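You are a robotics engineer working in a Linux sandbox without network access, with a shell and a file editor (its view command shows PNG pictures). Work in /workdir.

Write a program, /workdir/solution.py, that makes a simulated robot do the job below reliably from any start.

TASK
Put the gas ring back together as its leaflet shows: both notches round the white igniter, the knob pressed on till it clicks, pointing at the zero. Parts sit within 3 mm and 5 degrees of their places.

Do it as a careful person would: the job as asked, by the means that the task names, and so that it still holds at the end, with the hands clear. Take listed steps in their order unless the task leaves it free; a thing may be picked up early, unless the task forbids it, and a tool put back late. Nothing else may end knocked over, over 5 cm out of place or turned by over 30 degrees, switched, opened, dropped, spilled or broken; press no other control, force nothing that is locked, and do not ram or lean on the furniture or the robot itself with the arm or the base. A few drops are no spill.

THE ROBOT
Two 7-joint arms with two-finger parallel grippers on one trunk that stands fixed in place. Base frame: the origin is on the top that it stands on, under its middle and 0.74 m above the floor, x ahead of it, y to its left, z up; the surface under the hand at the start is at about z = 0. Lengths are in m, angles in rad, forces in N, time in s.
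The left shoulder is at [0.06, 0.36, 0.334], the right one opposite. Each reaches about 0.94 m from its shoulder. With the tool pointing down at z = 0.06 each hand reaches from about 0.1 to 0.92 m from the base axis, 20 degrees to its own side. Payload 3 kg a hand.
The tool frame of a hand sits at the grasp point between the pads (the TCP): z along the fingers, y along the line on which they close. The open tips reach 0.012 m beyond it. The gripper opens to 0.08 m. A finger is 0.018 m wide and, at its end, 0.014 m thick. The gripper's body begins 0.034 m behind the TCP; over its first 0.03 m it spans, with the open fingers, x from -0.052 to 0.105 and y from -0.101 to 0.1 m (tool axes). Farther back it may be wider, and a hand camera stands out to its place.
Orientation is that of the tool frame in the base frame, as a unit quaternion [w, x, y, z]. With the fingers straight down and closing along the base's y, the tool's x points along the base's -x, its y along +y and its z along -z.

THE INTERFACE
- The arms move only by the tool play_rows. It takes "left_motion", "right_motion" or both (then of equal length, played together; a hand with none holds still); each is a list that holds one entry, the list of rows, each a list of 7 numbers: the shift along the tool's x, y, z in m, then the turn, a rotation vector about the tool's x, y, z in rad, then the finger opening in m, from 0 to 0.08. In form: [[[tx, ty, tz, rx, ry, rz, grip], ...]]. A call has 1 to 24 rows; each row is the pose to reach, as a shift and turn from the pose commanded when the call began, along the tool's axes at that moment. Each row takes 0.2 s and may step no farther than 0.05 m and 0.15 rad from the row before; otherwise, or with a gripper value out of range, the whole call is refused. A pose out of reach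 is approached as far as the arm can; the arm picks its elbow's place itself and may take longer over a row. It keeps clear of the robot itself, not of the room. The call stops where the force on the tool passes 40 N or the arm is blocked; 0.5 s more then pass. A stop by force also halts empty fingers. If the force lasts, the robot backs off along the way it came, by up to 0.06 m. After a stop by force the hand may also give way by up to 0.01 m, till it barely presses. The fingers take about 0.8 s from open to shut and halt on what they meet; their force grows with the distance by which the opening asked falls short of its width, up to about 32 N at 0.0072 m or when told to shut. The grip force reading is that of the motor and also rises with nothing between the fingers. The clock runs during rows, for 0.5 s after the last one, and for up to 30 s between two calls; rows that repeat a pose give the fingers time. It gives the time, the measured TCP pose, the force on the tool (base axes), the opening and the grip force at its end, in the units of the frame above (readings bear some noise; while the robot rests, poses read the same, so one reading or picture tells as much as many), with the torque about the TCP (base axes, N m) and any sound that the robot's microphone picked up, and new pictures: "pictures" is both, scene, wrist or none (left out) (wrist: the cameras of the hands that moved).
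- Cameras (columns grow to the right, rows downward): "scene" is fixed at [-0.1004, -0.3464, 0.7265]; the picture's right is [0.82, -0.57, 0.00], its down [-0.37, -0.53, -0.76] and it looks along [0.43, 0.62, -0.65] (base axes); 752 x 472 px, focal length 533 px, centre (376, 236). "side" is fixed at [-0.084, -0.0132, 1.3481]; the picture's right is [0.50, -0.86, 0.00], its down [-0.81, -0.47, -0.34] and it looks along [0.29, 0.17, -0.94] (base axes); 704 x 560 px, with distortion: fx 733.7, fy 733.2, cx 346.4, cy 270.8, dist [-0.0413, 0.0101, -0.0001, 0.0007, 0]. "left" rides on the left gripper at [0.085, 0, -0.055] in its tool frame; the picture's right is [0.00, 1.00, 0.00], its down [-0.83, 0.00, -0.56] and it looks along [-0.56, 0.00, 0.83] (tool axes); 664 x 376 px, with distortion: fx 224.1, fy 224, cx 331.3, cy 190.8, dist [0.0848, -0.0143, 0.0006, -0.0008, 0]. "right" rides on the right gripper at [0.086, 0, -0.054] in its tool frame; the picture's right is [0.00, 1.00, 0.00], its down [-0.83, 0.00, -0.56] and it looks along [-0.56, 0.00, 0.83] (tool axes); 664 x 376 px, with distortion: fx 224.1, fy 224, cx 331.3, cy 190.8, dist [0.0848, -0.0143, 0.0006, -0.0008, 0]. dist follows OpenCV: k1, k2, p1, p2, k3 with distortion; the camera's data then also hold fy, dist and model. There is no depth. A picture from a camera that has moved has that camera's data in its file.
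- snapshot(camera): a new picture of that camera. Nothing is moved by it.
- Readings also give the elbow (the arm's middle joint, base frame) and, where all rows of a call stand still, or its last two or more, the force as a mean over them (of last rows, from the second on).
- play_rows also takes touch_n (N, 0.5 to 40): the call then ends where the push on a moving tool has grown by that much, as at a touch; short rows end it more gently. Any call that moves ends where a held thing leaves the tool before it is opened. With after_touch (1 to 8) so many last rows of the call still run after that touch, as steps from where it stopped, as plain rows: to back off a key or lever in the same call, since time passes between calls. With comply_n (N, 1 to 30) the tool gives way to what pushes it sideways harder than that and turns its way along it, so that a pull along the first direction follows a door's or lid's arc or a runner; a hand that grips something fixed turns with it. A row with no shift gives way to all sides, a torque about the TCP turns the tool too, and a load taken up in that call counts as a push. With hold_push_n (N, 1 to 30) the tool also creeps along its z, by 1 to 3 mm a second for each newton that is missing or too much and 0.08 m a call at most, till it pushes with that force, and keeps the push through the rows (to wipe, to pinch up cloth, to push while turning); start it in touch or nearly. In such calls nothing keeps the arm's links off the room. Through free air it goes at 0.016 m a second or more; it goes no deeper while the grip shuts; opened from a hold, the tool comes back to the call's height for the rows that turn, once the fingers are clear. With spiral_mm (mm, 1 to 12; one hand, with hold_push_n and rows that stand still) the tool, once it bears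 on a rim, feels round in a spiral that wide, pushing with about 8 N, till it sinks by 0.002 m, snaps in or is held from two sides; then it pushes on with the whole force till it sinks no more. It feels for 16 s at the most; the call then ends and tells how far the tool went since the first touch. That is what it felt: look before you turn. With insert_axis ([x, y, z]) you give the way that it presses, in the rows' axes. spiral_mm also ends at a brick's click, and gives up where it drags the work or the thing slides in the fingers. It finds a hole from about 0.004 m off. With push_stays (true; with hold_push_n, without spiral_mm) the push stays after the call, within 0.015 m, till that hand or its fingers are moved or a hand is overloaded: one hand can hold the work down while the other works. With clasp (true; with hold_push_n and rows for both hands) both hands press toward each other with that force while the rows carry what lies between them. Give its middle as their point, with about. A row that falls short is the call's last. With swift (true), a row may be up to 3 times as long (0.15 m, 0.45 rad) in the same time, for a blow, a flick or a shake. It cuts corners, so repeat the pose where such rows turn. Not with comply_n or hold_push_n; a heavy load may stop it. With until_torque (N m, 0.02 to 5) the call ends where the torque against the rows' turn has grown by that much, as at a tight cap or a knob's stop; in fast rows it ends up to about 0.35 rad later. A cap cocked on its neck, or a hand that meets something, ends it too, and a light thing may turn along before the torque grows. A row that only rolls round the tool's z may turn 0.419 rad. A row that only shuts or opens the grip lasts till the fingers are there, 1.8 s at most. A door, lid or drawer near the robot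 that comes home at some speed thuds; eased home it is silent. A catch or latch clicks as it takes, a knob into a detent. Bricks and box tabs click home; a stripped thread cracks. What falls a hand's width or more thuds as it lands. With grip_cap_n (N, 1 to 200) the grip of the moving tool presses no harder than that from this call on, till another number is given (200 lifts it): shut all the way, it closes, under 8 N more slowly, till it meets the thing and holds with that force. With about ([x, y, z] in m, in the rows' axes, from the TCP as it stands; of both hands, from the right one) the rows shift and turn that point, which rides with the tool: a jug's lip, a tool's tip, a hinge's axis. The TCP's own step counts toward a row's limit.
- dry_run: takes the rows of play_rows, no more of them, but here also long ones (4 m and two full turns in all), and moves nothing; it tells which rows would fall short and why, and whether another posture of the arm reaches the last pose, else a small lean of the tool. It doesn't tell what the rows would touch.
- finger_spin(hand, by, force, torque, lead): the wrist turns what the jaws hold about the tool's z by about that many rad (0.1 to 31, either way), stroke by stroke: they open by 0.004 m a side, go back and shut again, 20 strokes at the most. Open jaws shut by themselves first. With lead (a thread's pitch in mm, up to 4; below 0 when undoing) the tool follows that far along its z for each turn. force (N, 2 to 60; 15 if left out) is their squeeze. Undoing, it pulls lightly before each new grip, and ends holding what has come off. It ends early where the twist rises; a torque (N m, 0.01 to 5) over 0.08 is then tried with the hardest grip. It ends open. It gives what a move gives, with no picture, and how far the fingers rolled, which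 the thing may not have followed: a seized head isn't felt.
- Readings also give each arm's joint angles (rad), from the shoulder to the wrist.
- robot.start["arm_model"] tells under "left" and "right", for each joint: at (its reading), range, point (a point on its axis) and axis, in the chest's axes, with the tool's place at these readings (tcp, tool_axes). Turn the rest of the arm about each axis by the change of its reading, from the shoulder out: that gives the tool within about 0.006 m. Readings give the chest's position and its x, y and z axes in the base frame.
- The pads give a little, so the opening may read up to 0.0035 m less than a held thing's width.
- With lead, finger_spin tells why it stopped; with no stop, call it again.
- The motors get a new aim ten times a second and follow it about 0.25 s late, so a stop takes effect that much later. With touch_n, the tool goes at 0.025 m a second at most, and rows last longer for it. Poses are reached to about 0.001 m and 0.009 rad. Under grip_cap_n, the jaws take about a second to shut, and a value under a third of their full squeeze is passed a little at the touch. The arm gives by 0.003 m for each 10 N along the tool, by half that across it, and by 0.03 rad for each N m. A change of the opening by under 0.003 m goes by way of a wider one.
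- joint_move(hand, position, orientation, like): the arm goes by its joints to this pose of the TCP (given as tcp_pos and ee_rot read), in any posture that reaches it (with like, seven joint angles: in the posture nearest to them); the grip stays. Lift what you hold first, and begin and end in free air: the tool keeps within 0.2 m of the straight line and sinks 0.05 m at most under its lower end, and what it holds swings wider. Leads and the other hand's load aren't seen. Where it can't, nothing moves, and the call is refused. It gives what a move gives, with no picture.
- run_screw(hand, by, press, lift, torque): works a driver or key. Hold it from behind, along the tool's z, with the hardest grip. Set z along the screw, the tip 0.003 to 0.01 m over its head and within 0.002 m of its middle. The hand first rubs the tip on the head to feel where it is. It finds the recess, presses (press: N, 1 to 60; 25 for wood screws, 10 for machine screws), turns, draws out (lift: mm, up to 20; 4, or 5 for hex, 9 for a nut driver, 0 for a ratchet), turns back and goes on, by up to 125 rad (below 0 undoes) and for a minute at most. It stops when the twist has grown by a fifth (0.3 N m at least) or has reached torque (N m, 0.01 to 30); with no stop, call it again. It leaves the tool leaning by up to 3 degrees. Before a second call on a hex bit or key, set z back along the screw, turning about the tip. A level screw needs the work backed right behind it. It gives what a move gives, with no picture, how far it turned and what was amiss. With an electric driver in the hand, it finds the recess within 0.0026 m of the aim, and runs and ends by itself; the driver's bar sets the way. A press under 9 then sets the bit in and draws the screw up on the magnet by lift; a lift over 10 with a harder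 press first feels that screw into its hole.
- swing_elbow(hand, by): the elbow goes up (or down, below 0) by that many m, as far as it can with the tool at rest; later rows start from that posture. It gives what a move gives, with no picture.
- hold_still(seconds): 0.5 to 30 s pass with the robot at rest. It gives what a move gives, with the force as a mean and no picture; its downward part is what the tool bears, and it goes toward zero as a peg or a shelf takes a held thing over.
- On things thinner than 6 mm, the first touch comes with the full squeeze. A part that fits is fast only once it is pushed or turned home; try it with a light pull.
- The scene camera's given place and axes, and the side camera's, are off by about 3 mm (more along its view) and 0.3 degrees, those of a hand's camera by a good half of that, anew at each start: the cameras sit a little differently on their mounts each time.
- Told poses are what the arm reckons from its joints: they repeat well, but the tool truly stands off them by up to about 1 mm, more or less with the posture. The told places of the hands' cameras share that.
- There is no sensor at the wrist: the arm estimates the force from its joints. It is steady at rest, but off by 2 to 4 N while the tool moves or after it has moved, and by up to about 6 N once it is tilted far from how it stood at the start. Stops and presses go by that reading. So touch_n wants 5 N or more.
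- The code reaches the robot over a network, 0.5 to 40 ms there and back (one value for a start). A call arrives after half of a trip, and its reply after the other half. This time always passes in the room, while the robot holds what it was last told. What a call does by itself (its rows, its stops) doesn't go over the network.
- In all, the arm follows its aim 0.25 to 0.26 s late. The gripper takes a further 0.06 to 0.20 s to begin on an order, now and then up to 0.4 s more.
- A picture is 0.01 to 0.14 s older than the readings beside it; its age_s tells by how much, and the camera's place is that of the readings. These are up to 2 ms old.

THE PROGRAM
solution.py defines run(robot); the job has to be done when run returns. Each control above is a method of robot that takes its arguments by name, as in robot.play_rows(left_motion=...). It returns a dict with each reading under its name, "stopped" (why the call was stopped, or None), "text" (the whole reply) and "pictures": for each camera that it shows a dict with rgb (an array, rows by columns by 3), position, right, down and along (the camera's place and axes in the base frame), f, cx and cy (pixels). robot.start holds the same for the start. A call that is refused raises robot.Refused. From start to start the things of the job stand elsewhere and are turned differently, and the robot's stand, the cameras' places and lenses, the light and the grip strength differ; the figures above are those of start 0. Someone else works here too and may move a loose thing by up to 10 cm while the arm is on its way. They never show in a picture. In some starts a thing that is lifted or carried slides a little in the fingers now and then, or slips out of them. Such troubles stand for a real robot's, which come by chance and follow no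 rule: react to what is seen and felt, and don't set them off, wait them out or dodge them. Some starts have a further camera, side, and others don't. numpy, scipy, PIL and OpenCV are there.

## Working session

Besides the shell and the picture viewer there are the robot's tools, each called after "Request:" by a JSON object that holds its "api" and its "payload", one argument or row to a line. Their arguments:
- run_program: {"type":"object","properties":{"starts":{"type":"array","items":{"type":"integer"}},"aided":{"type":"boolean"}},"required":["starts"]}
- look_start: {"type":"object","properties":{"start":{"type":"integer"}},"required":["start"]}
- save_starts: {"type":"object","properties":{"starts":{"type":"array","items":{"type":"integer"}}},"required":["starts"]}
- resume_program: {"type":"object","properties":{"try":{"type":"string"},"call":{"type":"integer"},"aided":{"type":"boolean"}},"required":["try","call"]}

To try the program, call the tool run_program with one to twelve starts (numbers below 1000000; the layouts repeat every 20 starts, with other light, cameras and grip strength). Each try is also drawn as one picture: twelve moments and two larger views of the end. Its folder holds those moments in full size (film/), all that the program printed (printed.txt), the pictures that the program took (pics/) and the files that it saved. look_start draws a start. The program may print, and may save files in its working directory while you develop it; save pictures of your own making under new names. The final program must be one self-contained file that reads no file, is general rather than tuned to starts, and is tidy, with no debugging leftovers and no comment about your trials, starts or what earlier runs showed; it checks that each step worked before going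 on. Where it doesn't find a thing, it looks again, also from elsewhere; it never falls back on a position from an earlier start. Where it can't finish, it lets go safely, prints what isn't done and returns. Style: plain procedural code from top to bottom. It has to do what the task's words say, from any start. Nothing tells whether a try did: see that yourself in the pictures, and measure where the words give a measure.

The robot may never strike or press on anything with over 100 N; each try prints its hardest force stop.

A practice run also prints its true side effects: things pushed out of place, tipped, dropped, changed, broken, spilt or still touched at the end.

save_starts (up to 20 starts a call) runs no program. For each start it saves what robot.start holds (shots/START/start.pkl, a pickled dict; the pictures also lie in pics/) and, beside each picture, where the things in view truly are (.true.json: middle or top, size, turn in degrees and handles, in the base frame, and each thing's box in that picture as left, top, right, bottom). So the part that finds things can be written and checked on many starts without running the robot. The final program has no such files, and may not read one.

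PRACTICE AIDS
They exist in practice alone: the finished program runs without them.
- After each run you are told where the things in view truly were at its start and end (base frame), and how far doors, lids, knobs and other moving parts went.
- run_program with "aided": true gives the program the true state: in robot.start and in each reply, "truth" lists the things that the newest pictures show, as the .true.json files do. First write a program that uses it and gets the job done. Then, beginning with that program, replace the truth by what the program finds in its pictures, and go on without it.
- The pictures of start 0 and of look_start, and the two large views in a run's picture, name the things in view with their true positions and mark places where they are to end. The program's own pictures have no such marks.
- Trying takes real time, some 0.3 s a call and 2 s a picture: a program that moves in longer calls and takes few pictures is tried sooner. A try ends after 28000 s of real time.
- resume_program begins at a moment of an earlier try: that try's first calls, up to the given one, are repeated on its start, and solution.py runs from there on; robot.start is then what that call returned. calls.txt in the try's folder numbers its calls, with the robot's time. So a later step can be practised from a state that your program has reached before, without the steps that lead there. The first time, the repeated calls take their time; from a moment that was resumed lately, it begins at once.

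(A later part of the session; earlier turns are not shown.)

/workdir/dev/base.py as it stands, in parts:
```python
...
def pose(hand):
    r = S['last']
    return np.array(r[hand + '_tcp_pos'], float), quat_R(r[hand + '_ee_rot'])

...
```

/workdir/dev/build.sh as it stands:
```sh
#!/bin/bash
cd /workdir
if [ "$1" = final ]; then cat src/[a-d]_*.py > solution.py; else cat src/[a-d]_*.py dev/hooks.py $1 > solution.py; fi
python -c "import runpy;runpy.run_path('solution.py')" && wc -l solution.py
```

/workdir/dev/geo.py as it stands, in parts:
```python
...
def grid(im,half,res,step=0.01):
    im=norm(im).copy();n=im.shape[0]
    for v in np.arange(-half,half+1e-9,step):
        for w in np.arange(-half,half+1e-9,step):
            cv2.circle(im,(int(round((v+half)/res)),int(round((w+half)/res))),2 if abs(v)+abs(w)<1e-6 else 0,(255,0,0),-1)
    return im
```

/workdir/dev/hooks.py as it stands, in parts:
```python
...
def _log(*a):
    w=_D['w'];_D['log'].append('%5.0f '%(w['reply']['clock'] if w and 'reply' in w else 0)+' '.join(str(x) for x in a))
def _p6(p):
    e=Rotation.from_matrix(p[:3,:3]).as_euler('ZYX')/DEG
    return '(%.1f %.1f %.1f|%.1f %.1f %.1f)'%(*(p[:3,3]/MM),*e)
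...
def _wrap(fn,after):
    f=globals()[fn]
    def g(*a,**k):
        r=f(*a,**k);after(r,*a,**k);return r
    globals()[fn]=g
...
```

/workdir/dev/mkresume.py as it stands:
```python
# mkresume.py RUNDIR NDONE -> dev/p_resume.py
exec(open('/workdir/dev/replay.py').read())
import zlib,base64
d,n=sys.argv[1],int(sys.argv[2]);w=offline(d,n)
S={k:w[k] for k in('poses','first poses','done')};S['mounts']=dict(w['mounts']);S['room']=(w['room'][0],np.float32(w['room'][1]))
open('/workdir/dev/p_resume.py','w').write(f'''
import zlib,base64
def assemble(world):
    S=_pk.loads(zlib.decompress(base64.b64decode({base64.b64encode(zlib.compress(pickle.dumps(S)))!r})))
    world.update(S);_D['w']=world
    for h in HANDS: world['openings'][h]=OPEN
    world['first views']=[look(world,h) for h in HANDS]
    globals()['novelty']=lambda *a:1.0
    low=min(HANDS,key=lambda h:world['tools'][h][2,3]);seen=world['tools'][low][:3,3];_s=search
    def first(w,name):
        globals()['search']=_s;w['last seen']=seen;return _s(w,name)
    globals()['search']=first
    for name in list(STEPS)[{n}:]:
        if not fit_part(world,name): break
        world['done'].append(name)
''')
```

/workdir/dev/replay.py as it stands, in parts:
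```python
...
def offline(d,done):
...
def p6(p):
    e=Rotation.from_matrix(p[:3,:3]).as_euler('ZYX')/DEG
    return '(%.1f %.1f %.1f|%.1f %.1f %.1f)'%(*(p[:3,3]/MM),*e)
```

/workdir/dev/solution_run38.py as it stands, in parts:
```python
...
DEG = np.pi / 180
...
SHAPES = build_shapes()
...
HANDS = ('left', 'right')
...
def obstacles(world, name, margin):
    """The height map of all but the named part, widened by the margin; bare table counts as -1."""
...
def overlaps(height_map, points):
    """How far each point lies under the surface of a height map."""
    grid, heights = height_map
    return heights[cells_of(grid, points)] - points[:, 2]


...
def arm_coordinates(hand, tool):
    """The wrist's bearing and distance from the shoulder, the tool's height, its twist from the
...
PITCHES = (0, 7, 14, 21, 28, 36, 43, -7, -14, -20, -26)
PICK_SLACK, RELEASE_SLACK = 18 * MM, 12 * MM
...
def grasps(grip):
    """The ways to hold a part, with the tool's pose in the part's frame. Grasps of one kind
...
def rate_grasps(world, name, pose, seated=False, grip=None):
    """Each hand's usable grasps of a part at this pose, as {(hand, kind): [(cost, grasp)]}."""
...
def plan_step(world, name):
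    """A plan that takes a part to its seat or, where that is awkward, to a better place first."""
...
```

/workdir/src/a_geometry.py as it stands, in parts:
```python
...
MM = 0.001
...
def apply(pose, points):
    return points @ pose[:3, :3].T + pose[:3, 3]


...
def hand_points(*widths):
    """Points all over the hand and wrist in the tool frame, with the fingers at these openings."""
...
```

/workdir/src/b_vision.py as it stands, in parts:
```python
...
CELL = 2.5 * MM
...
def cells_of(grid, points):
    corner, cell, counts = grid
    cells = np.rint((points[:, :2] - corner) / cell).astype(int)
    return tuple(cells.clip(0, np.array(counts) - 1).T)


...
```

```bash
cd /workdir && sed -n '345,410p' src/b_vision.py; cat > dev/r118b.py <<'E'
exec(open('/workdir/dev/replay.py').read())
ims=[]
for d in ('038_start118','035_start98','032_start78'):
    w=offline(d,6);grid,h=w['room']
    im=cv2.applyColorMap(np.uint8(np.clip(h/0.28,0,1)*255),cv2.COLORMAP_JET);im[h<=0]=40
    for n,p in w['first poses'].items():
        i,j=cells_of(grid,p[None,:3,3]);cv2.circle(im,(int(j[0]),int(i[0])),int(SHAPES[n]['radius']/CELL),(255,255,255),1)
    ims.append(im[::-1,::-1])
cv2.imwrite('/tmp/room.png',np.hstack(ims))
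E
python dev/r118b.py
```

```text
# ---------------------------------------------------------------- the room

CELL = 2.5 * MM
LEAFLET_LEAN, LEAFLET_TOP = np.tan(30 * DEG), 0.27
PEG_TOP = 0.122


def texture(view):
    """The fine detail of a view at even contrast, with the mask of what counts as a 4th channel."""
    mask = past_fingers(view)[..., None]
    levels = np.log(blur(view['image'], 0.8) + 15)
    grey = levels.mean(2)
    detail = np.dstack([grey, 1.5 * (levels[..., 0] - levels[..., 2]), 3 * (levels[..., 1] - grey)])
    detail -= np.median(detail, axis=(0, 1))
    detail = (detail - blur(detail * mask, 4) / (blur(mask, 4)[..., None] + 1e-3)) * mask
    return np.dstack([detail / np.sqrt(blur((detail ** 2).sum(2), 3) + 0.04 ** 2)[..., None], mask])


def agreement(views, textures, grid, z):
    """How well the views agree, cell by cell, that there is a marked surface at height z."""
    layers = np.array([flatten(view, image, grid, z) for view, image in zip(views, textures)])
    count, squares = layers[..., 3].sum(0), (layers[..., :3] ** 2).sum((0, 3))
    shared = ((layers[..., :3].sum(0) ** 2).sum(2) - squares) / (count * (count - 1)).clip(1)
    return blur(shared, 1.8).clip(0) / (blur(squares / count.clip(1), 1.8) + 0.06) * (count > 2.5)


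def leaflet_heights(views, grid, nearest):
    """The heights of the leaflets that lean along the back of the table, beyond x = nearest,
    and of the wall behind them. The ends of the grid, which the views show badly, count as taken.
    """
    corner, _, (_, columns) = grid
    textures = [texture(view) for view in views]
    levels = np.arange(0.03, 0.15, 3 * MM)
    strips = [((nearest + z * LEAFLET_LEAN, corner[1]), CELL, (50, columns)) for z in levels]
    score = np.mean([agreement(views, textures, *layer) ** 2 for layer in zip(strips, levels)], 0)
    feet = cv2.blur(score ** 2, (81, 1)).argmax(0)
    taken = np.uint8([score[feet, np.arange(columns)] > 0.16])
    taken = cv2.morphologyEx(taken, cv2.MORPH_CLOSE, np.ones((1, 17)))
    taken = cv2.morphologyEx(taken, cv2.MORPH_OPEN, np.ones((1, 51)))
    feet = np.where(taken, feet, np.median(feet))
    taken |= abs(np.arange(columns) - columns / 2) > 0.3 * columns
    behind = grid_points(grid)[..., 0] - nearest
    heights = taken * ((behind - CELL * feet) / LEAFLET_LEAN).clip(0, LEAFLET_TOP)
    return np.where(behind > 0.29, 1.0, heights)


def stand_heights(views, grid, stove, farthest):
    """The heights of the green stands, whose thin pegs count as a block over the whole stand."""
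    total = 0
    for view in views:
        mask = past_fingers(view)
        green = np.log(view['image'][..., 1] + 5) - np.log(view['image'][..., 0] + 5)
        green -= np.median(green)
        total = total + flatten(view, np.dstack([green * mask, mask]), grid, 0.02)
    spots = grid_points(grid)
    green = total[..., 0] > 0.1 * total[..., 1].clip(1)
    green &= (abs(spots[..., 1] - stove[1, 3]) > 0.22) & (spots[..., 0] < farthest)
    green = cv2.morphologyEx(np.uint8(green), cv2.MORPH_CLOSE, np.ones((7, 7)))
    green = cv2.morphologyEx(green, cv2.MORPH_OPEN, np.ones((9, 9)))
    stands = np.zeros(green.shape, np.float32)
    for contour in cv2.findContours(green, cv2.RETR_EXTERNAL, cv2.CHAIN_APPROX_SIMPLE)[0]:
        cv2.fillConvexPoly(stands, cv2.convexHull(contour), 1.0)
    return np.maximum(0.025 * stands, PEG_TOP * cv2.erode(stands, np.ones((11, 11))))


def map_room(views, stove):
```

View /tmp/room.png

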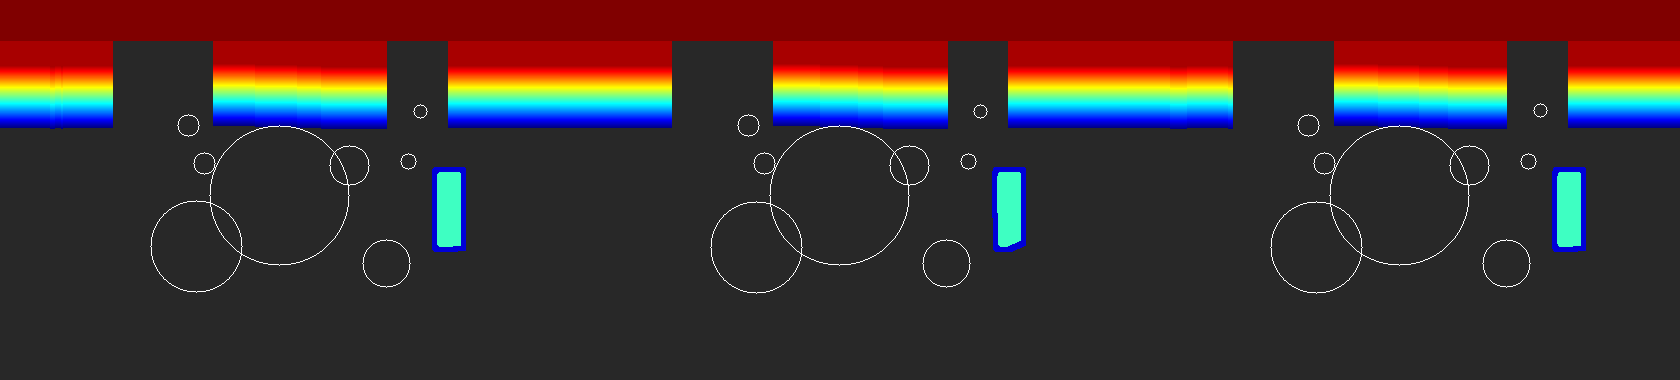

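```bash
cd /workdir && cat > dev/r118c.py <<'E'
exec(open('/workdir/dev/replay.py').read())
np.set_printoptions(suppress=True,linewidth=200)
for d in ('038_start118','035_start98','032_start78'):
    w=offline(d,6);pose=w['poses']['knob']=w['first poses']['knob']
    hm=obstacles(w,'knob',0);grid,h=w['room']
    i=cells_of(grid,np.array([[.6,0,0]]))[0][0];e=np.flatnonzero(np.diff(h[i]>0));print(d,p6(pose),grid[0][1]+e*CELL)
    picks=rate_grasps(w,'knob',pose);print(sorted((round(float(c),1),k[0][0],k[1][0],k[1][2],k[1][3]) for k in picks for c,g in picks[k])[:12],len(picks))
    if '118' in d:
      for pitch in sorted(PITCHES):
        row=[]
        for g in grasps('knob'):
            if g['kind'][0]==pitch and g['kind'][2]==11:
                cloud=apply(pose@g['tool'],hand_points(g['width'],g['width']+PICK_SLACK));row.append(overlaps(hm,cloud).max()/MM)
        print('%4d'%pitch,' '.join('%4.0f'%max(r,-99) for r in row))
E
python dev/r118c.py; sed -n '/^HAND_/,/^def hand_points/p;/^def hand_points/,/^$/p' src/a_geometry.py | head -60
```

```text
038_start118 (571.2 8.3 0.0|-78.4 0.0 0.0) [-0.06277685  0.08972315  0.52472315  0.77472315]
[(16.1, 'l', 7, 11, 15), (16.1, 'r', 7, 11, 150), (17.0, 'r', 7, 11, 15), (17.7, 'l', 7, 11, 150), (24.6, 'l', 7, 4.5, 15), (24.6, 'r', 7, 4.5, 150), (24.9, 'r', 14, 4.5, 135), (25.2, 'l', 14, 4.5, 135), (25.5, 'r', 7, 4.5, 15), (26.2, 'l', 7, 4.5, 150), (26.4, 'r', 14, 11, 135), (26.7, 'l', 14, 11, 135)] 12
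 -26  151  149  134  115   76   28   50   93  132  152  162  169  165  186  230  757  757  757  757  757  229  212  165  148
 -20  128  134  135  118   81   38   59  103  137  150  157  145  126  174  217  221  139  122  139  157  211  199  152  124
 -14   92  119  131  117   91   48   70  109  141  151  136  110  109  161  200  204  132   97  114  150  191  183  139   83
  -7   57  120  133  126  103   60   81  120  141  146  133   75   95  143  182  182  126   78  100  138  166  164  121   69
   0   12   58  128  124  115   72   89  132  150  150   71   34   77  125  164  160  115   72   89  132  150  150  103   56
   7    1  -38   91  122  126   78  100  138  145  146  -11   24   63  120  133  128  103   60   81  120  141  146  133   75
  14   40   29   42  126  132   97  114  150  144   -9   13   22   92  119  131  117   91   48   70  109  141  151  136  110
  21  142   99   73  124  140  123  140  157  148   65   82  125  139  134  131  118   81   38   59   98  137  150  153  146
  28  168  125  130  779  779  763  779  779  146  118  125  155  163  150  135  114   71   28   45   93  127  148  173  171
  36  182  169  790  834  849  834  834  834  819  149  169  176  168  156  134  105   62   14   36   79  118  147  179  185
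  43  196  183  843  890  883  870  883  890  890  816  195  196  176  171  132   97   50   19   28   71  115  149  184  194
035_start98 (571.1 7.9 0.0|-78.5 0.0 0.0) [-0.06313682  0.08686318  0.52436318  0.77686318]
[(16.1, 'l', 7, 11, 15), (16.1, 'r', 7, 11, 150), (17.0, 'r', 7, 11, 15), (17.7, 'l', 7, 11, 150), (24.6, 'l', 7, 4.5, 15), (24.6, 'r', 7, 4.5, 150), (24.9, 'r', 14, 4.5, 135), (25.2, 'l', 14, 4.5, 135), (25.5, 'r', 7, 4.5, 15), (26.2, 'l', 7, 4.5, 150), (26.4, 'r', 14, 11, 135), (26.7, 'l', 14, 11, 135)] 12
032_start78 (571.3 7.9 0.0|-78.5 0.0 0.0) [-0.06292032  0.08957968  0.52207968  0.77457968]
[(16.1, 'l', 7, 11, 15), (16.1, 'r', 7, 11, 150), (17.0, 'r', 7, 11, 15), (17.7, 'l', 7, 11, 150), (24.6, 'l', 7, 4.5, 15), (24.9, 'r', 14, 4.5, 135), (25.2, 'l', 14, 4.5, 135), (25.5, 'r', 7, 4.5, 15), (26.4, 'r', 14, 11, 135), (26.7, 'l', 14, 11, 135)] 10
def hand_points(*widths):
    """Points all over the hand and wrist in the tool frame, with the fingers at these openings."""
    solids = [block(-22, 22, -103, 103, -70, -33), block(-32, 32, -105, 105, -120, -70),
              block(-56, -26, -20, 20, -86, -45), block(73, 115, -22, 22, -88, -49),
              block(30, 80, -22, 22, -100, -70), block(-48, 48, -97, 97, -160, -112),
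              block(-58, 58, -58, 58, -270, -160)]
    solids += [solid for width in widths for solid in finger_solids(width)[1:]]
    found = []
    for _, place, low, high in solids:
        spacing = 7 * MM if high[2] > -0.1 else 20 * MM
        steps = [np.linspace(a, b, int((b - a) / spacing) + 2) for a, b in zip(low, high)]
        points = np.array(list(itertools.product(*steps)))
        found.append(apply(place, points[((points == low) | (points == high)).any(1)]))
    return np.vstack(found)
```

```bash
cd /workdir && python dev/mkresume.py 038_start118 6 && python - <<'E'
s=open('/workdir/dev/p_resume.py').read()
i=s.index("    world['first views']")
s=s[:i]+'''    world['poses']['knob']=world['first poses']['knob']
    _c=can_follow
    def cf(w,h,path):
        r=_c(w,h,path);_log('CF',_sys._getframe(1).f_code.co_name,h,r,len(path),_p6(path[-1]),np.round(arm_coordinates(h,path[-1])/[DEG,1,1,DEG,DEG,DEG],2).tolist());return r
    globals()['can_follow']=cf
    for h in HANDS: _log(h,_p6(world['tools'][h]),world['reply'][h+'_joint angles'])
    plan_step(world,'knob')
    for h in HANDS: _log(h,_p6(world['tools'][h]),world['reply'][h+'_joint angles'])
'''
open('/workdir/dev/p_resume.py','w').write(s)
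E
dev/build.sh dev/p_resume.py
```

```text
1890 solution.py
```

Request:
{"api": "resume_program", "payload": {
  "try": "038_start118",
  "call": 637
}}

```text
start 118: the program ran to its end; ended at 914 s after 0 calls; force stops 0; side effects: none; picture: runs/039_start118/film.png
truly, at the start (base frame, m): drip pan middle [0.191, 0.093, 0.007], turned 137.0 degrees; burner crown middle [0.536, 0.588, 0.011], turned 34.0 degrees; burner cap middle [0.441, 0.548, 0.007], turned -57.0 degrees; pan support middle [0.232, 0.568, 0.025], turned 174.0 degrees; coffee pot star middle [0.436, 0.185, 0.006], turned 130.0 degrees; knob collar middle [0.446, 0.037, 0.004], turned -29.0 degrees; gas knob middle [0.572, 0.008, 0.011], turned -78.0 degrees; gas ring middle [0.346, 0.36, 0.042], turned -90.0 degrees; tall peg middle [0.414, -0.087, 0.062], turned 90.0 degrees; short peg middle [0.414, -0.043, 0.041], turned 90.0 degrees; tall peg middle [0.37, -0.043, 0.062], turned 90.0 degrees; toy pail middle [0.436, 0.75, 0.017], turned 120.0 degrees; grey stone ring middle [0.346, 0.765, 0.006], turned 90.0 degrees; short peg middle [0.37, -0.087, 0.041], turned 90.0 degrees; red stone ring middle [0.251, 0.765, 0.006], turned 123.0 degrees; gas ring leaflet middle [0.63, 0.299, 0.133], turned -92.0 degrees
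truly, at the end (base frame, m): drip pan middle [0.362, 0.359, 0.065], turned -90.0 degrees; burner crown middle [0.362, 0.36, 0.075], turned -90.0 degrees; burner cap middle [0.362, 0.36, 0.086], turned 104.0 degrees; pan support middle [0.362, 0.36, 0.083], turned 90.0 degrees; coffee pot star middle [0.362, 0.36, 0.106], turned 180.0 degrees; knob collar middle [0.243, 0.361, 0.062], turned 31.0 degrees; gas knob middle [0.572, 0.008, 0.011], turned -78.0 degrees; saucer rack leaflet middle [0.63, -0.3, 0.133], turned -90.0 degrees; gas ring middle [0.346, 0.36, 0.042], turned -90.0 degrees; peg rail middle [0.463, -0.3, 0.009], turned 90.0 degrees; peg rail middle [0.401, -0.3, 0.009], turned 90.0 degrees; drip slab middle [0.281, -0.3, 0.013], turned -90.0 degrees; gas ring leaflet middle [0.63, 0.299, 0.133], turned -92.0 degrees; tall peg middle [0.414, -0.087, 0.062], turned 90.0 degrees
EXC
```

```bash
cd /workdir && cat runs/039_start118/log.txt | tail -20
```

```text
  914 EXC Traceback (most recent call last):
  File "solution.py", line 1870, in run
    try: _run(_Spy(robot))
         ~~~~^^^^^^^^^^^^^
  File "solution.py", line 1770, in run
    assemble(world)
    ~~~~~~~~^^^^^^^
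  File "solution.py", line 1889, in assemble
    plan_step(world,'knob')
    ~~~~~~~~~^^^^^^^^^^^^^^
  File "solution.py", line 1813, in g
    r=f(*a,**k);after(r,*a,**k);return r
  File "solution.py", line 1427, in plan_step
    picks = rate_grasps(world, name, world['poses'][name])
  File "solution.py", line 1293, in rate_grasps
    for grasp in grasps(grip or world['grips'].get(name, name)):
                                ~~~~~^^^^^^^^^
KeyError: 'grips'

  914 END cpu 0 rss 134
```

```bash
cd /workdir && sed -i "s/^    _c=can_follow/    _c=can_follow;world['grips']={};world['mishaps']=[]/" dev/p_resume.py && dev/build.sh dev/p_resume.py
```

```text
1890 solution.py
```

Request:
{"api": "resume_program", "payload": {
  "try": "038_start118",
  "call": 637
}}

```text
start 118: the program ran to its end; ended at 968 s after 49 calls; force stops 0; side effects: none; picture: runs/040_start118/film.png
truly, at the start (base frame, m): drip pan middle [0.191, 0.093, 0.007], turned 137.0 degrees; burner crown middle [0.536, 0.588, 0.011], turned 34.0 degrees; burner cap middle [0.441, 0.548, 0.007], turned -57.0 degrees; pan support middle [0.232, 0.568, 0.025], turned 174.0 degrees; coffee pot star middle [0.436, 0.185, 0.006], turned 130.0 degrees; knob collar middle [0.446, 0.037, 0.004], turned -29.0 degrees; gas knob middle [0.572, 0.008, 0.011], turned -78.0 degrees; gas ring middle [0.346, 0.36, 0.042], turned -90.0 degrees; tall peg middle [0.414, -0.087, 0.062], turned 90.0 degrees; short peg middle [0.414, -0.043, 0.041], turned 90.0 degrees; tall peg middle [0.37, -0.043, 0.062], turned 90.0 degrees; toy pail middle [0.436, 0.75, 0.017], turned 120.0 degrees; grey stone ring middle [0.346, 0.765, 0.006], turned 90.0 degrees; short peg middle [0.37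, -0.087, 0.041], turned 90.0 degrees; red stone ring middle [0.251, 0.765, 0.006], turned 123.0 degrees; gas ring leaflet middle [0.63, 0.299, 0.133], turned -92.0 degrees
truly, at the end (base frame, m): drip pan middle [0.362, 0.359, 0.065], turned -90.0 degrees; burner crown middle [0.362, 0.36, 0.075], turned -90.0 degrees; burner cap middle [0.362, 0.36, 0.086], turned 104.0 degrees; pan support middle [0.362, 0.36, 0.083], turned 90.0 degrees; coffee pot star middle [0.362, 0.36, 0.106], turned 180.0 degrees; knob collar middle [0.243, 0.361, 0.062], turned 31.0 degrees; gas knob middle [0.572, 0.008, 0.011], turned -78.0 degrees; gas ring middle [0.346, 0.36, 0.042], turned -90.0 degrees; saucer rack leaflet middle [0.63, -0.3, 0.133], turned -90.0 degrees; gas ring leaflet middle [0.63, 0.299, 0.133], turned -92.0 degrees; peg rail middle [0.463, -0.3, 0.009], turned 90.0 degrees; peg rail middle [0.401, -0.3, 0.009], turned 90.0 degrees; drip slab middle [0.281, -0.3, 0.013], turned -90.0 degrees; tall peg middle [0.414, -0.087, 0.062], turned 90.0 degrees
Not fitted: knob
```

```bash
cd /workdir && dev/build.sh final; cut -c1-300 runs/040_start118/log.txt
```

```text
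1779 solution.py
  914 left (345.4 448.0 378.8|40.1 -5.2 179.9) [0.066, -0.946, -0.276, 2.723, -0.284, 1.281, -2.473]
  914 right (433.3 -434.6 339.6|-146.2 0.0 -180.0) [-0.691, -0.581, 0.45, 2.56, 0.267, 1.129, -1.014]
  914 CF within_reach left True 28 (244.1 358.7 92.2|149.9 -28.0 180.0) [-10.56, 0.27, 0.09, 25.51, 28.0, 0.0]
  914 CF within_reach left True 33 (244.1 361.0 92.2|-150.1 -28.0 -180.0) [10.45, 0.27, 0.09, 64.5, 28.0, 0.0]
  914 DRY left hand would fall short: row 22, 23, 24 (row 22: the arm would meet the robot's body; short by 0.005 m and 0.035 rad; no clear posture reaches the last pose from here; it does with the tool turned by [-0.244, 0.0, 0.087] rad about the base axes)
  914 CF within_reach left False 26 (243.8 359.8 91.8|179.9 -21.0 180.0) [-0.05, 0.26, 0.09, 45.0, 21.0, 0.0]
  914 DRY left hand would fall short: row 22, 23, 24 (row 22: the arm would meet the robot's body; short by 0.014 m and 0.07 rad; no clear posture reaches the last pose from here; it does with the tool turned by [-0.244, 0.07, 0.087] rad about the base axes)
  914 CF within_reach left False 25 (243.7 359.4 91.8|164.9 -21.0 180.0) [-4.45, 0.26, 0.09, 34.4, 21.0, -0.0]
  914 DRY left hand would fall short: row 22, 23, 24 (row 22: the arm would meet the robot's body; short by 0.004 m and 0.035 rad; no clear posture reaches the last pose from here; it does with the tool turned by [-0.209, 0.14, 0.07] rad about the base axes)
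  914 CF within_reach left False 28 (243.7 360.2 91.8|-165.1 -21.0 -180.0) [4.34, 0.26, 0.09, 55.61, 21.0, 0.0]
  914 DRY left hand would fall short: row 24 (row 24: the arm would meet the robot's body; short by 0.062 m and 0.0 rad; another posture of the arm reaches the last pose)
  914 CF within_reach left False 26 (243.8 358.2 92.2|134.9 -28.0 180.0) [-15.62, 0.26, 0.09, 15.57, 28.0, 0.0]
  914 CF within_reach left True 34 (243.8 361.5 92.2|-135.1 -28.0 -180.0) [15.52, 0.26, 0.09, 74.43, 28.0, 0.0]
  914 CF within_reach left True 13 (243.6 361.3 92.1|44.9 26.0 180.0) [14.79, 0.26, 0.09, -104.84, -26.0, 0.0]
  921 DRY right hand would fall short: row 23, 24 (row 23: the arm would meet the other arm; short by 0.034 m and 0.07 rad; no clear posture reaches the last pose from here; it does with the tool turned by [0.262, 0.0, -0.035] rad about the base axes)
  921 CF within_reach right False 49 (242.6 359.8 83.9|-0.1 7.0 180.0) [73.89, 0.75, 0.08, 61.06, -7.0, 0.0]
  921 DRY right hand would fall short: row 23, 24 (row 23: the arm would meet the other arm; short by 0.034 m and 0.07 rad; no clear posture reaches the last pose from here; it does with the tool turned by [0.244, -0.07, -0.035] rad about the base axes)
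  921 CF within_reach right False 49 (242.6 359.7 83.9|-15.1 7.0 180.0) [73.82, 0.74, 0.08, 46.13, -7.0, 0.0]
  921 DRY right hand would fall short: row 23, 24 (row 23: the arm would meet the other arm; short by 0.034 m and 0.087 rad; no clear posture reaches the last pose from here; it does with the tool turned by [0.244, 0.07, -0.035] rad about the base axes)
  921 CF within_reach right False 49 (242.6 360.0 83.9|14.9 7.0 180.0) [74.1, 0.76, 0.08, 75.85, -7.0, 0.0]
  921 DRY right hand would fall short: row 23, 24 (row 23: the arm would meet the other arm; short by 0.032 m and 0.07 rad; no clear posture reaches the last pose from here; it does with the tool turned by [0.262, 0.0, -0.035] rad about the base axes)
  921 CF within_reach right False 49 (242.6 359.8 90.4|-0.1 7.0 180.0) [73.89, 0.75, 0.09, 61.06, -7.0, 0.0]
  921 DRY right hand would fall short: row 23, 24 (row 23: the arm would meet the other arm; short by 0.032 m and 0.07 rad; no clear posture reaches the last pose from here; it does with the tool turned by [0.244, -0.07, -0.035] rad about the base axes)
  921 CF within_reach right False 49 (242.6 359.7 90.4|-15.1 7.0 180.0) [73.82, 0.74, 0.09, 46.13, -7.0, 0.0]
  921 DRY right hand would fall short: row 23, 24 (row 23: the arm would meet the other arm; short by 0.032 m and 0.087 rad; no clear posture reaches the last pose from here; it does with the tool turned by [0.244, 0.07, -0.035] rad about the base axes)
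  921 CF within_reach right False 49 (242.6 360.0 90.4|14.9 7.0 180.0) [74.1, 0.76, 0.09, 75.85, -7.0, 0.0]
  921 CF within_reach right True 47 (243.5 359.0 91.8|149.9 -21.0 180.0) [70.03, 0.73, 0.09, -145.08, 21.0, 0.0]
  921 DRY right hand would fall short: row 23, 24 (row 23: the arm would meet the other arm; short by 0.018 m and 0.0 rad; no clear posture reaches the last pose from here; it does with the tool turned by [0.227, 0.122, -0.07] rad about the base axes)
  921 CF within_reach right False 49 (243.0 360.3 84.7|-150.1 -14.0 -180.0) [73.1, 0.78, 0.08, -88.15, 14.0, -0.0]
  921 DRY right hand would fall short: row 23, 24 (row 23: the arm would meet the other arm; short by 0.023 m and 0.017 rad; no clear posture reaches the last pose from here; it does with the tool turned by [0.14, 0.227, 0.0] rad about the base axes)
  921 CF within_reach right False 48 (243.0 359.3 84.7|149.9 -14.0 180.0) [71.94, 0.73, 0.08, -146.99, 14.0, 0.0]
  921 DRY right hand would fall short: row 23, 24 (row 23: the arm would meet the other arm; short by 0.049 m and 0.0 rad; no clear posture reaches the last pose from here; it does with the tool turned by [0.454, 0.262, -0.07] rad about the base axes)
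  921 CF within_reach right False 49 (242.6 360.1 83.9|-150.1 -7.0 -180.0) [74.41, 0.76, 0.08, -89.46, 7.0, 0.0]
  921 CF within_reach right True 46 (244.1 358.7 92.2|149.9 -28.0 180.0) [68.18, 0.72, 0.09, -143.23, 28.0, 0.0]
  921 DRY right hand would fall short: row 23, 24 (row 23: the arm would meet the other arm; short by 0.033 m and 0.07 rad; no clear posture reaches the last pose from here; it does with the tool turned by [0.227, -0.122, -0.035] rad about the base axes)
  921 CF within_reach right False 49 (242.6 359.6 83.9|-30.1 7.0 180.0) [73.87, 0.74, 0.08, 31.08, -7.0, 0.0]
  921 CF within_reach right True 47 (243.5 359.0 85.3|149.9 -21.0 180.0) [70.03, 0.73, 0.09, -145.08, 21.0, 0.0]
  921 CF within_reach right True 48 (243.5 360.6 91.8|-150.1 -21.0 -180.0) [71.89, 0.8, 0.09, -86.94, 21.0, -0.0]
  921 DRY right hand would fall short: row 23, 24 (row 23: the arm would meet the other arm; short by 0.037 m and 0.105 rad; no clear posture reaches the last pose from here; it does with the tool turned by [0.227, 0.122, -0.035] rad about the base axes)
  921 CF within_reach right False 49 (242.6 360.1 83.9|29.9 7.0 180.0) [74.41, 0.76, 0.08, 90.54, -7.0, 0.0]
  921 DRY right hand would fall short: row 23, 24 (row 23: the arm would meet the other arm; short by 0.035 m and 0.07 rad; no clear posture reaches the last pose from here; it does with the tool turned by [0.262, 0.0, 0.0] rad about the base axes)
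  921 CF within_reach right False 50 (242.1 359.8 82.9|-0.1 0.0 180.0) [75.8, 0.74, 0.08, 59.15, 0.0, 0.0]
  921 DRY right hand would fall short: row 23, 24 (row 23: the arm would meet the other arm; short by 0.016 m and 0.0 rad; no clear posture reaches the last pose from here; it does with the tool turned by [0.227, 0.122, -0.07] rad about the base axes)
  921 CF within_reach right False 49 (243.0 360.3 91.2|-150.1 -14.0 -180.0) [73.1, 0.78, 0.09, -88.15, 14.0, -0.0]
  921 DRY right hand would fall short: row 23, 24 (row 23: the arm would meet the other arm; short by 0.02 m and 0.017 rad; no clear posture reaches the last pose from here; it does with the tool turned by [0.14, 0.227, 0.0] rad about the base axes)
  921 CF within_reach right False 48 (243.0 359.3 91.2|149.9 -14.0 180.0) [71.94, 0.73, 0.09, -146.99, 14.0, 0.0]
  921 DRY right hand would fall short: row 23, 24 (row 23: the arm would meet the other arm; short by 0.045 m and 0.035 rad; no clear posture reaches the last pose from here; it does with the tool turned by [0.14, 0.227, 0.0] rad about the base axes)
  921 CF within_reach right False 49 (242.6 359.6 83.9|149.9 -7.0 180.0) [73.87, 0.74, 0.08, -148.92, 7.0, 0.0]
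  921 DRY right hand would fall short: row 23, 24 (row 23: the arm would meet the other arm; short by 0.046 m and 0.0 rad; no clear posture reaches the last pose from here; it does with the tool turned by [0.454, 0.262, -0.07] rad about the base axes)
  921 CF within_reach right False 49 (242.6 360.1 90.4|-150.1 -7.0 -180.0) [74.41, 0.76, 0.09, -89.46, 7.0, 0.0]
  921 DRY right hand would fall short: row 23, 24 (row 23: the arm would meet the other arm; short by 0.027 m and 0.0 rad; no clear posture reaches the last pose from here; it does with the tool turned by [0.367, 0.367, -0.122] rad about the base axes)
  921 CF within_reach right False 49 (242.9 360.6 84.7|-135.1 -14.0 -180.0) [73.89, 0.79, 0.08, -73.94, 14.0, -0.0]
  921 DRY right hand would fall short: row 23, 24 (row 23: the arm would meet the other arm; short by 0.033 m and 0.07 rad; no clear posture reaches the last pose from here; it does with the tool turned by [0.227, -0.122, -0.035] rad about the base axes)
  921 CF within_reach right False 49 (242.6 359.6 90.4|-30.1 7.0 180.0) [73.87, 0.74, 0.09, 31.08, -7.0, 0.0]
  921 DRY right hand would fall short: row 23 (row 23: the arm would meet the other arm; short by 0.009 m and 0.0 rad; no clear posture reaches the last pose from here; it does with the tool turned by [0.175, 0.192, -0.052] rad about the base axes)
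  921 CF within_reach right False 48 (243.2 359.8 91.2|179.9 -14.0 180.0) [72.05, 0.76, 0.09, -117.1, 14.0, 0.0]
  921 CF within_reach right True 48 (243.5 360.6 85.3|-150.1 -21.0 -180.0) [71.89, 0.8, 0.09, -86.94, 21.0, -0.0]
  921 DRY right hand would fall short: row 23, 24 (row 23: the arm would meet the other arm; short by 0.051 m and 0.105 rad; no clear posture reaches the last pose from here; it does with the tool turned by [0.262, 0.0, 0.0] rad about the base axes)
  921 CF within_reach right False 50 (242.1 359.8 89.4|-0.1 0.0 180.0) [75.8, 0.74, 0.09, 59.15, 0.0, 0.0]
  921 DRY right hand would fall short: row 23, 24 (row 23: the arm would meet the other arm; short by 0.034 m and 0.087 rad; no clear posture reaches the last pose from here; it does with the tool turned by [0.227, 0.122, -0.035] rad about the base axes)
  921 CF within_reach right False 49 (242.6 360.1 90.4|29.9 7.0 180.0) [74.41, 0.76, 0.09, 90.54, -7.0, 0.0]
  921 DRY right hand would fall short: row 23, 24 (row 23: the arm would meet the other arm; short by 0.042 m and 0.035 rad; no clear posture reaches the last pose from here; it does with the tool turned by [0.14, 0.227, 0.0] rad about the base axes)
  921 CF within_reach right False 49 (242.6 359.6 90.4|149.9 -7.0 180.0) [73.87, 0.74, 0.09, -148.92, 7.0, 0.0]
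  921 DRY right hand would fall short: row 23, 24 (row 23: the arm would meet the other arm; short by 0.035 m and 0.07 rad; no clear posture reaches the last pose from here; it does with the tool turned by [0.244, -0.07, 0.0] rad about the base axes)
  921 CF within_reach right False 50 (242.1 359.8 82.9|-15.1 0.0 180.0) [75.8, 0.74, 0.08, 44.15, -0.0, -0.0]
  921 DRY right hand would fall short: row 22, 23, 24 (row 22: the arm would meet the other arm; short by 0.003 m and 0.0 rad; no clear posture reaches the last pose from here; it does with the tool turned by [0.244, 0.07, 0.0] rad about the base axes)
  921 CF within_reach right False 50 (242.1 359.8 82.9|14.9 0.0 180.0) [75.8, 0.74, 0.08, 74.15, -0.0, 0.0]
  921 CF within_reach right True 47 (243.8 359.8 91.8|179.9 -21.0 180.0) [70.28, 0.76, 0.09, -115.33, 21.0, 0.0]
  921 DRY right hand would fall short: row 23 (row 23: the arm would meet the other arm; short by 0.013 m and 0.017 rad; no clear posture reaches the last pose from here; it does with the tool turned by [0.07, 0.244, 0.0] rad about the base axes)
  921 CF within_reach right False 48 (243.1 359.6 91.2|164.9 -14.0 180.0) [71.86, 0.74, 0.09, -131.91, 14.0, 0.0]
  921 DRY right hand would fall short: row 23, 24 (row 23: the arm would meet the other arm; short by 0.042 m and 0.017 rad; no clear posture reaches the last pose from here; it does with the tool turned by [0.367, 0.367, -0.052] rad about the base axes)
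  921 CF within_reach right False 49 (242.6 359.8 83.9|179.9 -7.0 180.0) [73.89, 0.75, 0.08, -118.94, 7.0, 0.0]
  921 CF within_reach right True 47 (243.7 359.4 91.8|164.9 -21.0 180.0) [69.96, 0.75, 0.09, -130.01, 21.0, -0.0]
  921 DRY right hand would fall short: row 23 (row 23: the arm would meet the other arm; short by 0.012 m and 0.0 rad; no clear posture reaches the last pose from here; it does with the tool turned by [0.244, 0.07, -0.07] rad about the base axes)
  921 CF within_reach right False 48 (243.1 360.1 91.2|-165.1 -14.0 -180.0) [72.47, 0.77, 0.09, -102.52, 14.0, -0.0]
  921 DRY right hand would fall short: row 23, 24 (row 23: the arm would meet the other arm; short by 0.043 m and 0.0 rad; no clear posture reaches the last pose from here; it does with the tool turned by [0.122, 0.227, -0.017] rad about the base axes)
  921 CF within_reach right False 49 (242.6 360.0 83.9|-165.1 -7.0 -180.0) [74.1, 0.76, 0.08, -104.15, 7.0, 0.0]
  921 CF first_workable right True 36 (571.4 8.8 24.0|-108.4 -7.0 -180.0) [37.09, 0.65, 0.02, -10.49, 7.0, -0.0]
  921 CF first_workable right True 61 (189.1 93.5 24.0|-30.0 -7.0 180.0) [77.04, 0.48, 0.02, 27.96, 7.0, 0.0]
  921 PLAN knob right call 47 pitch 7 r0.651 tw-10 yaw72 -> r0.478 tw28 yaw150 cost 30.1 (189.5 93.2 0.0|-0.0 0.0 0.0) w36 J-0.7,-0.6,0.4,2.6,0.3,1.1,-1.0 table
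  921 left (360.0 759.8 340.0|-171.9 0.0 -180.0) [-0.518, -0.159, -0.394, 2.218, -0.068, 1.073, -0.733]
  921 right (433.3 -434.6 339.6|-146.2 0.0 -180.0) [-0.691, -0.581, 0.449, 2.56, 0.267, 1.129, -1.014]
  968 END cpu 46 rss 134
```

```bash
cd /workdir && cat > dev/p_cf.py <<'E'

_c=can_follow
def can_follow(w,h,path):
    r=_c(w,h,path);_log('CF',_sys._getframe(1).f_code.co_name,h,r,len(path),_p6(path[-1]),np.round(arm_coordinates(h,path[-1])/[DEG,1,1,DEG,DEG,DEG],2).tolist());return r
_wrap('detours',lambda r,w,n,picks,places:_log('DETOURS',len(r),[(k[0][0],k[1][0],k[1][2],k[1][3],round(float(min(c for c,g in picks[k])),1)) for k in picks][:14],sorted({_p6(p['target']) for p in r})))
E
dev/build.sh dev/p_cf.py
```

```text
1881 solution.py
```

Request:
{"api": "run_program", "payload": {
  "starts": [118],
  "aided": true
}}

```text
start 118: the program ran to its end; ended at 1131 s after 1027 calls; force stops 0; side effects: none; picture: runs/041_start118/film.png
truly, at the start (base frame, m): drip pan middle [0.191, 0.093, 0.007], turned 137.0 degrees; burner crown middle [0.536, 0.588, 0.011], turned 34.0 degrees; burner cap middle [0.441, 0.548, 0.007], turned -57.0 degrees; pan support middle [0.232, 0.568, 0.025], turned 174.0 degrees; coffee pot star middle [0.436, 0.185, 0.006], turned 130.0 degrees; knob collar middle [0.446, 0.037, 0.004], turned -29.0 degrees; gas knob middle [0.572, 0.008, 0.011], turned -78.0 degrees; gas ring middle [0.346, 0.36, 0.042], turned -90.0 degrees; tall peg middle [0.414, -0.087, 0.062], turned 90.0 degrees; short peg middle [0.414, -0.043, 0.041], turned 90.0 degrees; tall peg middle [0.37, -0.043, 0.062], turned 90.0 degrees; toy pail middle [0.436, 0.75, 0.017], turned 120.0 degrees; grey stone ring middle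 [0.346, 0.765, 0.006], turned 90.0 degrees; short peg middle [0.37, -0.087, 0.041], turned 90.0 degrees; red stone ring middle [0.251, 0.765, 0.006], turned 123.0 degrees; gas ring leaflet middle [0.63, 0.299, 0.133], turned -92.0 degrees
truly, at the end (base frame, m): drip pan middle [0.362, 0.361, 0.065], turned -90.0 degrees; burner crown middle [0.363, 0.36, 0.075], turned -90.0 degrees; burner cap middle [0.362, 0.36, 0.086], turned 4.0 degrees; pan support middle [0.362, 0.36, 0.083], turned 90.0 degrees; coffee pot star middle [0.363, 0.361, 0.106], turned -180.0 degrees; knob collar middle [0.243, 0.361, 0.062], turned -1.0 degrees; gas knob middle [0.64, 0.013, 0.011], turned -76.0 degrees; gas ring middle [0.346, 0.36, 0.042], turned -90.0 degrees; saucer rack leaflet middle [0.63, -0.3, 0.133], turned -90.0 degrees; gas ring leaflet middle [0.63, 0.299, 0.133], turned -92.0 degrees; peg rail middle [0.463, -0.3, 0.009], turned 90.0 degrees; peg rail middle [0.401, -0.3, 0.009], turned 90.0 degrees; drip slab middle [0.281, -0.3, 0.013], turned -90.0 degrees; tall peg middle [0.414, -0.087, 0.062], turned 90.0 degrees
Not fitted: knob
```

```bash
cd /workdir && dev/build.sh final; sed -n '/DONE star/,$p' runs/041_start118/log.txt | python -c "
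import sys
L=sys.stdin.read().split('\n')
for i,l in enumerate(L):
    if 'within_reach' in l or (' DRY ' in l and 'within_reach' in L[i+1]) or 'CF travel' in l and 'True' in l: continue
    if l[6:9]=='  f' and 'lower' not in l: continue
    print(l[:330])
" | head -120
```

```text
1779 solution.py
  331 DONE star True
  340 CF first_workable right True 40 (445.3 37.0 14.4|45.0 7.0 180.0) [45.82, 0.58, 0.01, 134.19, -7.0, 0.0]
  340 DRY right hand would fall short: row 23 (row 23: the arm would meet the other arm; short by 0.021 m and 0.035 rad; another posture of the arm reaches the last pose)
  340 CF first_workable right False 58 (243.1 360.0 73.2|-0.1 7.0 180.0) [73.88, 0.75, 0.07, 61.0, -6.95, 0.04]
  340 CF first_workable right True 40 (445.3 37.0 14.4|45.0 7.0 180.0) [45.82, 0.58, 0.01, 134.19, -7.0, 0.0]
  340 DRY right hand would fall short: row 23 (row 23: the arm would meet the other arm; short by 0.02 m and 0.052 rad; another posture of the arm reaches the last pose)
  340 CF first_workable right False 58 (243.1 359.8 73.2|-15.1 6.9 180.0) [73.8, 0.74, 0.07, 46.08, -6.94, 0.03]
  340 CF first_workable right True 40 (445.3 37.0 14.4|45.0 7.0 180.0) [45.82, 0.58, 0.01, 134.19, -7.0, 0.0]
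  340 DRY right hand would fall short: row 23 (row 23: the arm would meet the other arm; short by 0.023 m and 0.017 rad; another posture of the arm reaches the last pose)
  340 CF first_workable right False 58 (243.1 360.1 73.2|14.9 7.0 179.9) [74.08, 0.76, 0.07, 75.79, -6.97, 0.05]
  340 CF first_workable right True 40 (445.4 36.8 14.4|-165.0 -7.0 -180.0) [44.54, 0.57, 0.01, -74.53, 7.0, 0.0]
  340 DRY right hand would fall short: row 24 (row 24: the arm would meet the robot's body; short by 0.006 m and 0.0 rad; no clear posture reaches the last pose from here; it does with the tool turned by [0.454, 0.262, -0.07] rad about the base axes)
  340 CF first_workable right False 59 (243.0 360.2 73.2|-150.1 -7.0 -179.9) [74.39, 0.76, 0.07, -89.52, 6.98, -0.06]
  340 CF first_workable right True 39 (445.9 36.9 15.2|-165.0 -14.0 -180.0) [43.34, 0.6, 0.02, -73.33, 14.0, 0.0]
  340 CF first_workable right True 58 (243.3 360.7 74.0|-135.1 -14.0 -179.9) [73.87, 0.79, 0.07, -74.01, 14.0, -0.06]
  340 PLAN collar right call 255 pitch 14 r0.597 tw-73 yaw15 -> r0.787 tw-74 yaw45 cost 11.3 (242.6 359.9 58.8|29.9 -0.0 -0.1) w40 J0.4,-0.6,-0.5,2.6,-0.3,1.1,-0.5 seat
  359 PICK collar [0.39 -0.32 0.39|-0.24 -0.31 0.05] 0.0386 5.0
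  359 CF carry right True 19 (243.2 360.1 120.7|-135.2 -13.7 179.8) [73.85, 0.79, 0.12, -74.04, 13.69, 0.16]
  366  watch collar c271 (0.5 -0.8 46.3|-0.0 -0.2 -0.3)  ERR 0.4 -0.2 -0.3 y0 t0
  368  watch collar c273 (0.2 -0.3 27.4|-0.0 -0.2 0.2)  ERR 0.2 0.3 -0.2 y0 t0
  369  watch collar c275 (0.3 -0.1 17.5|-0.0 0.2 -0.1)  ERR -0.1 0.4 -0.1 y0 t0
  370  watch collar c277 (-0.5 -0.2 12.6|-0.0 0.1 -0.1)  ERR 0.4 -0.3 -0.0 y0 t0
  372  watch collar c279 (0.3 -0.2 10.2|-0.0 0.2 -0.1)  ERR 0.0 0.4 -0.4 y0 t0
  375   f181 lower collar v101/1 q0.74 [-0.13 -0.03 0.16|-0.10 0.15 0.00]  
  375 LOWER collar True T([0.243, 0.36] y0.0 t0 z0.066)
  380 LETGO collar True (-0.4 -0.2 0.2|-0.0 0.0 0.0)
  380 DONE collar True
  392 DETOURS 72 [('l', 7, 4.5, 15, 24.6), ('r', 7, 4.5, 15, 25.5), ('l', 14, 4.5, 135, 25.2), ('r', 14, 4.5, 135, 24.9), ('l', 7, 4.5, 150, 16.1), ('r', 7, 4.5, 150, 14.6), ('l', 7, 11, 15, 16.1), ('r', 7, 11, 15, 17.0), ('l', 14, 11, 135, 26.7), ('r', 14, 11, 135, 26.4), ('l', 7, 11, 150, 17.6), ('r', 7, 11, 150, 16.1)] ['(189
  392 CF first_workable right True 36 (571.5 8.8 17.5|-108.8 -7.0 -180.0) [37.08, 0.65, 0.02, -10.87, 7.0, 0.0]
  392 CF first_workable right True 60 (189.4 92.8 17.5|60.0 -7.0 180.0) [74.83, 0.45, 0.02, 120.17, 7.0, 0.0]
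  392 PLAN knob right call 335 pitch 7 r0.651 tw-11 yaw71 -> r0.446 tw120 yaw-120 cost 21.8 (189.7 93.2 0.0|90.0 0.0 0.0) w36 J-0.8,-0.6,0.5,2.6,0.3,1.1,-1.0 table
  422 PICK knob None 0.054 0.0
  453 SEARCH knob (639.0 12.6 0.0|-76.4 0.0 0.0) T([0.64, 0.013] y-76.0 t0 z0.0)
  471 DETOURS 0 [] []
  471 PLAN knob None
  518 SEARCH knob (639.1 13.0 0.0|-76.5 0.0 0.0) T([0.64, 0.013] y-76.0 t0 z0.0)
  537 UNTW l z0.34 -0.1,-0.2,-0.8,2.2,-0.2,1.1,-0.6 > -0.7,-0.1,-0.3,2.2,-0.0,1.1,-0.8
  537 DETOURS 0 [] []
  537 PLAN knob None
  584 SEARCH knob (639.1 12.9 0.0|-76.5 0.0 0.0) T([0.64, 0.013] y-76.0 t0 z0.0)
  602 DETOURS 0 [] []
  602 PLAN knob None
  648 SEARCH knob (639.0 13.1 0.0|-76.3 0.0 0.0) T([0.64, 0.013] y-76.0 t0 z0.0)
  667 UNTW l z0.34 -0.2,-0.2,-0.7,2.2,-0.2,1.1,-0.7 > -0.7,-0.2,-0.2,2.2,-0.0,1.1,-0.8
  667 DETOURS 0 [] []
  667 PLAN knob None
  713 SEARCH knob (639.3 12.9 0.0|-76.6 0.0 0.0) T([0.64, 0.013] y-76.0 t0 z0.0)
  730 DETOURS 0 [] []
  730 PLAN knob None
  776 SEARCH knob (639.2 13.0 0.0|-76.7 0.0 0.0) T([0.64, 0.013] y-76.0 t0 z0.0)
  795 UNTW l z0.34 -0.1,-0.2,-0.7,2.2,-0.2,1.1,-0.7 > -0.7,-0.1,-0.2,2.2,-0.0,1.1,-0.8
  795 DETOURS 0 [] []
  795 PLAN knob None
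  842 SEARCH knob (639.2 13.0 0.0|-76.2 0.0 0.0) T([0.64, 0.013] y-76.0 t0 z0.0)
  859 DETOURS 0 [] []
  859 PLAN knob None
  905 SEARCH knob (639.2 12.9 0.0|-76.8 0.0 0.0) T([0.64, 0.013] y-76.0 t0 z0.0)
  924 UNTW l z0.34 -0.1,-0.2,-0.7,2.2,-0.2,1.1,-0.7 > -0.7,-0.1,-0.2,2.2,-0.0,1.1,-0.8
  924 DETOURS 0 [] []
  924 PLAN knob None
  970 SEARCH knob (639.1 13.0 0.0|-77.1 0.0 0.0) T([0.64, 0.013] y-76.0 t0 z0.0)
  988 DETOURS 0 [] []
  988 PLAN knob None
 1033 SEARCH knob (639.0 12.8 0.0|-76.7 0.0 0.0) T([0.64, 0.013] y-76.0 t0 z0.0)
 1052 UNTW l z0.34 -0.1,-0.2,-0.7,2.2,-0.1,1.1,-0.7 > -0.7,-0.1,-0.3,2.2,-0.0,1.1,-0.8
 1052 DETOURS 0 [] []
 1052 PLAN knob None
 1097 SEARCH knob (639.2 12.9 0.0|-76.6 0.0 0.0) T([0.64, 0.013] y-76.0 t0 z0.0)
 1114 DETOURS 0 [] []
 1114 PLAN knob None
 1114 DONE knob False
 1130 END cpu 233 rss 288
```

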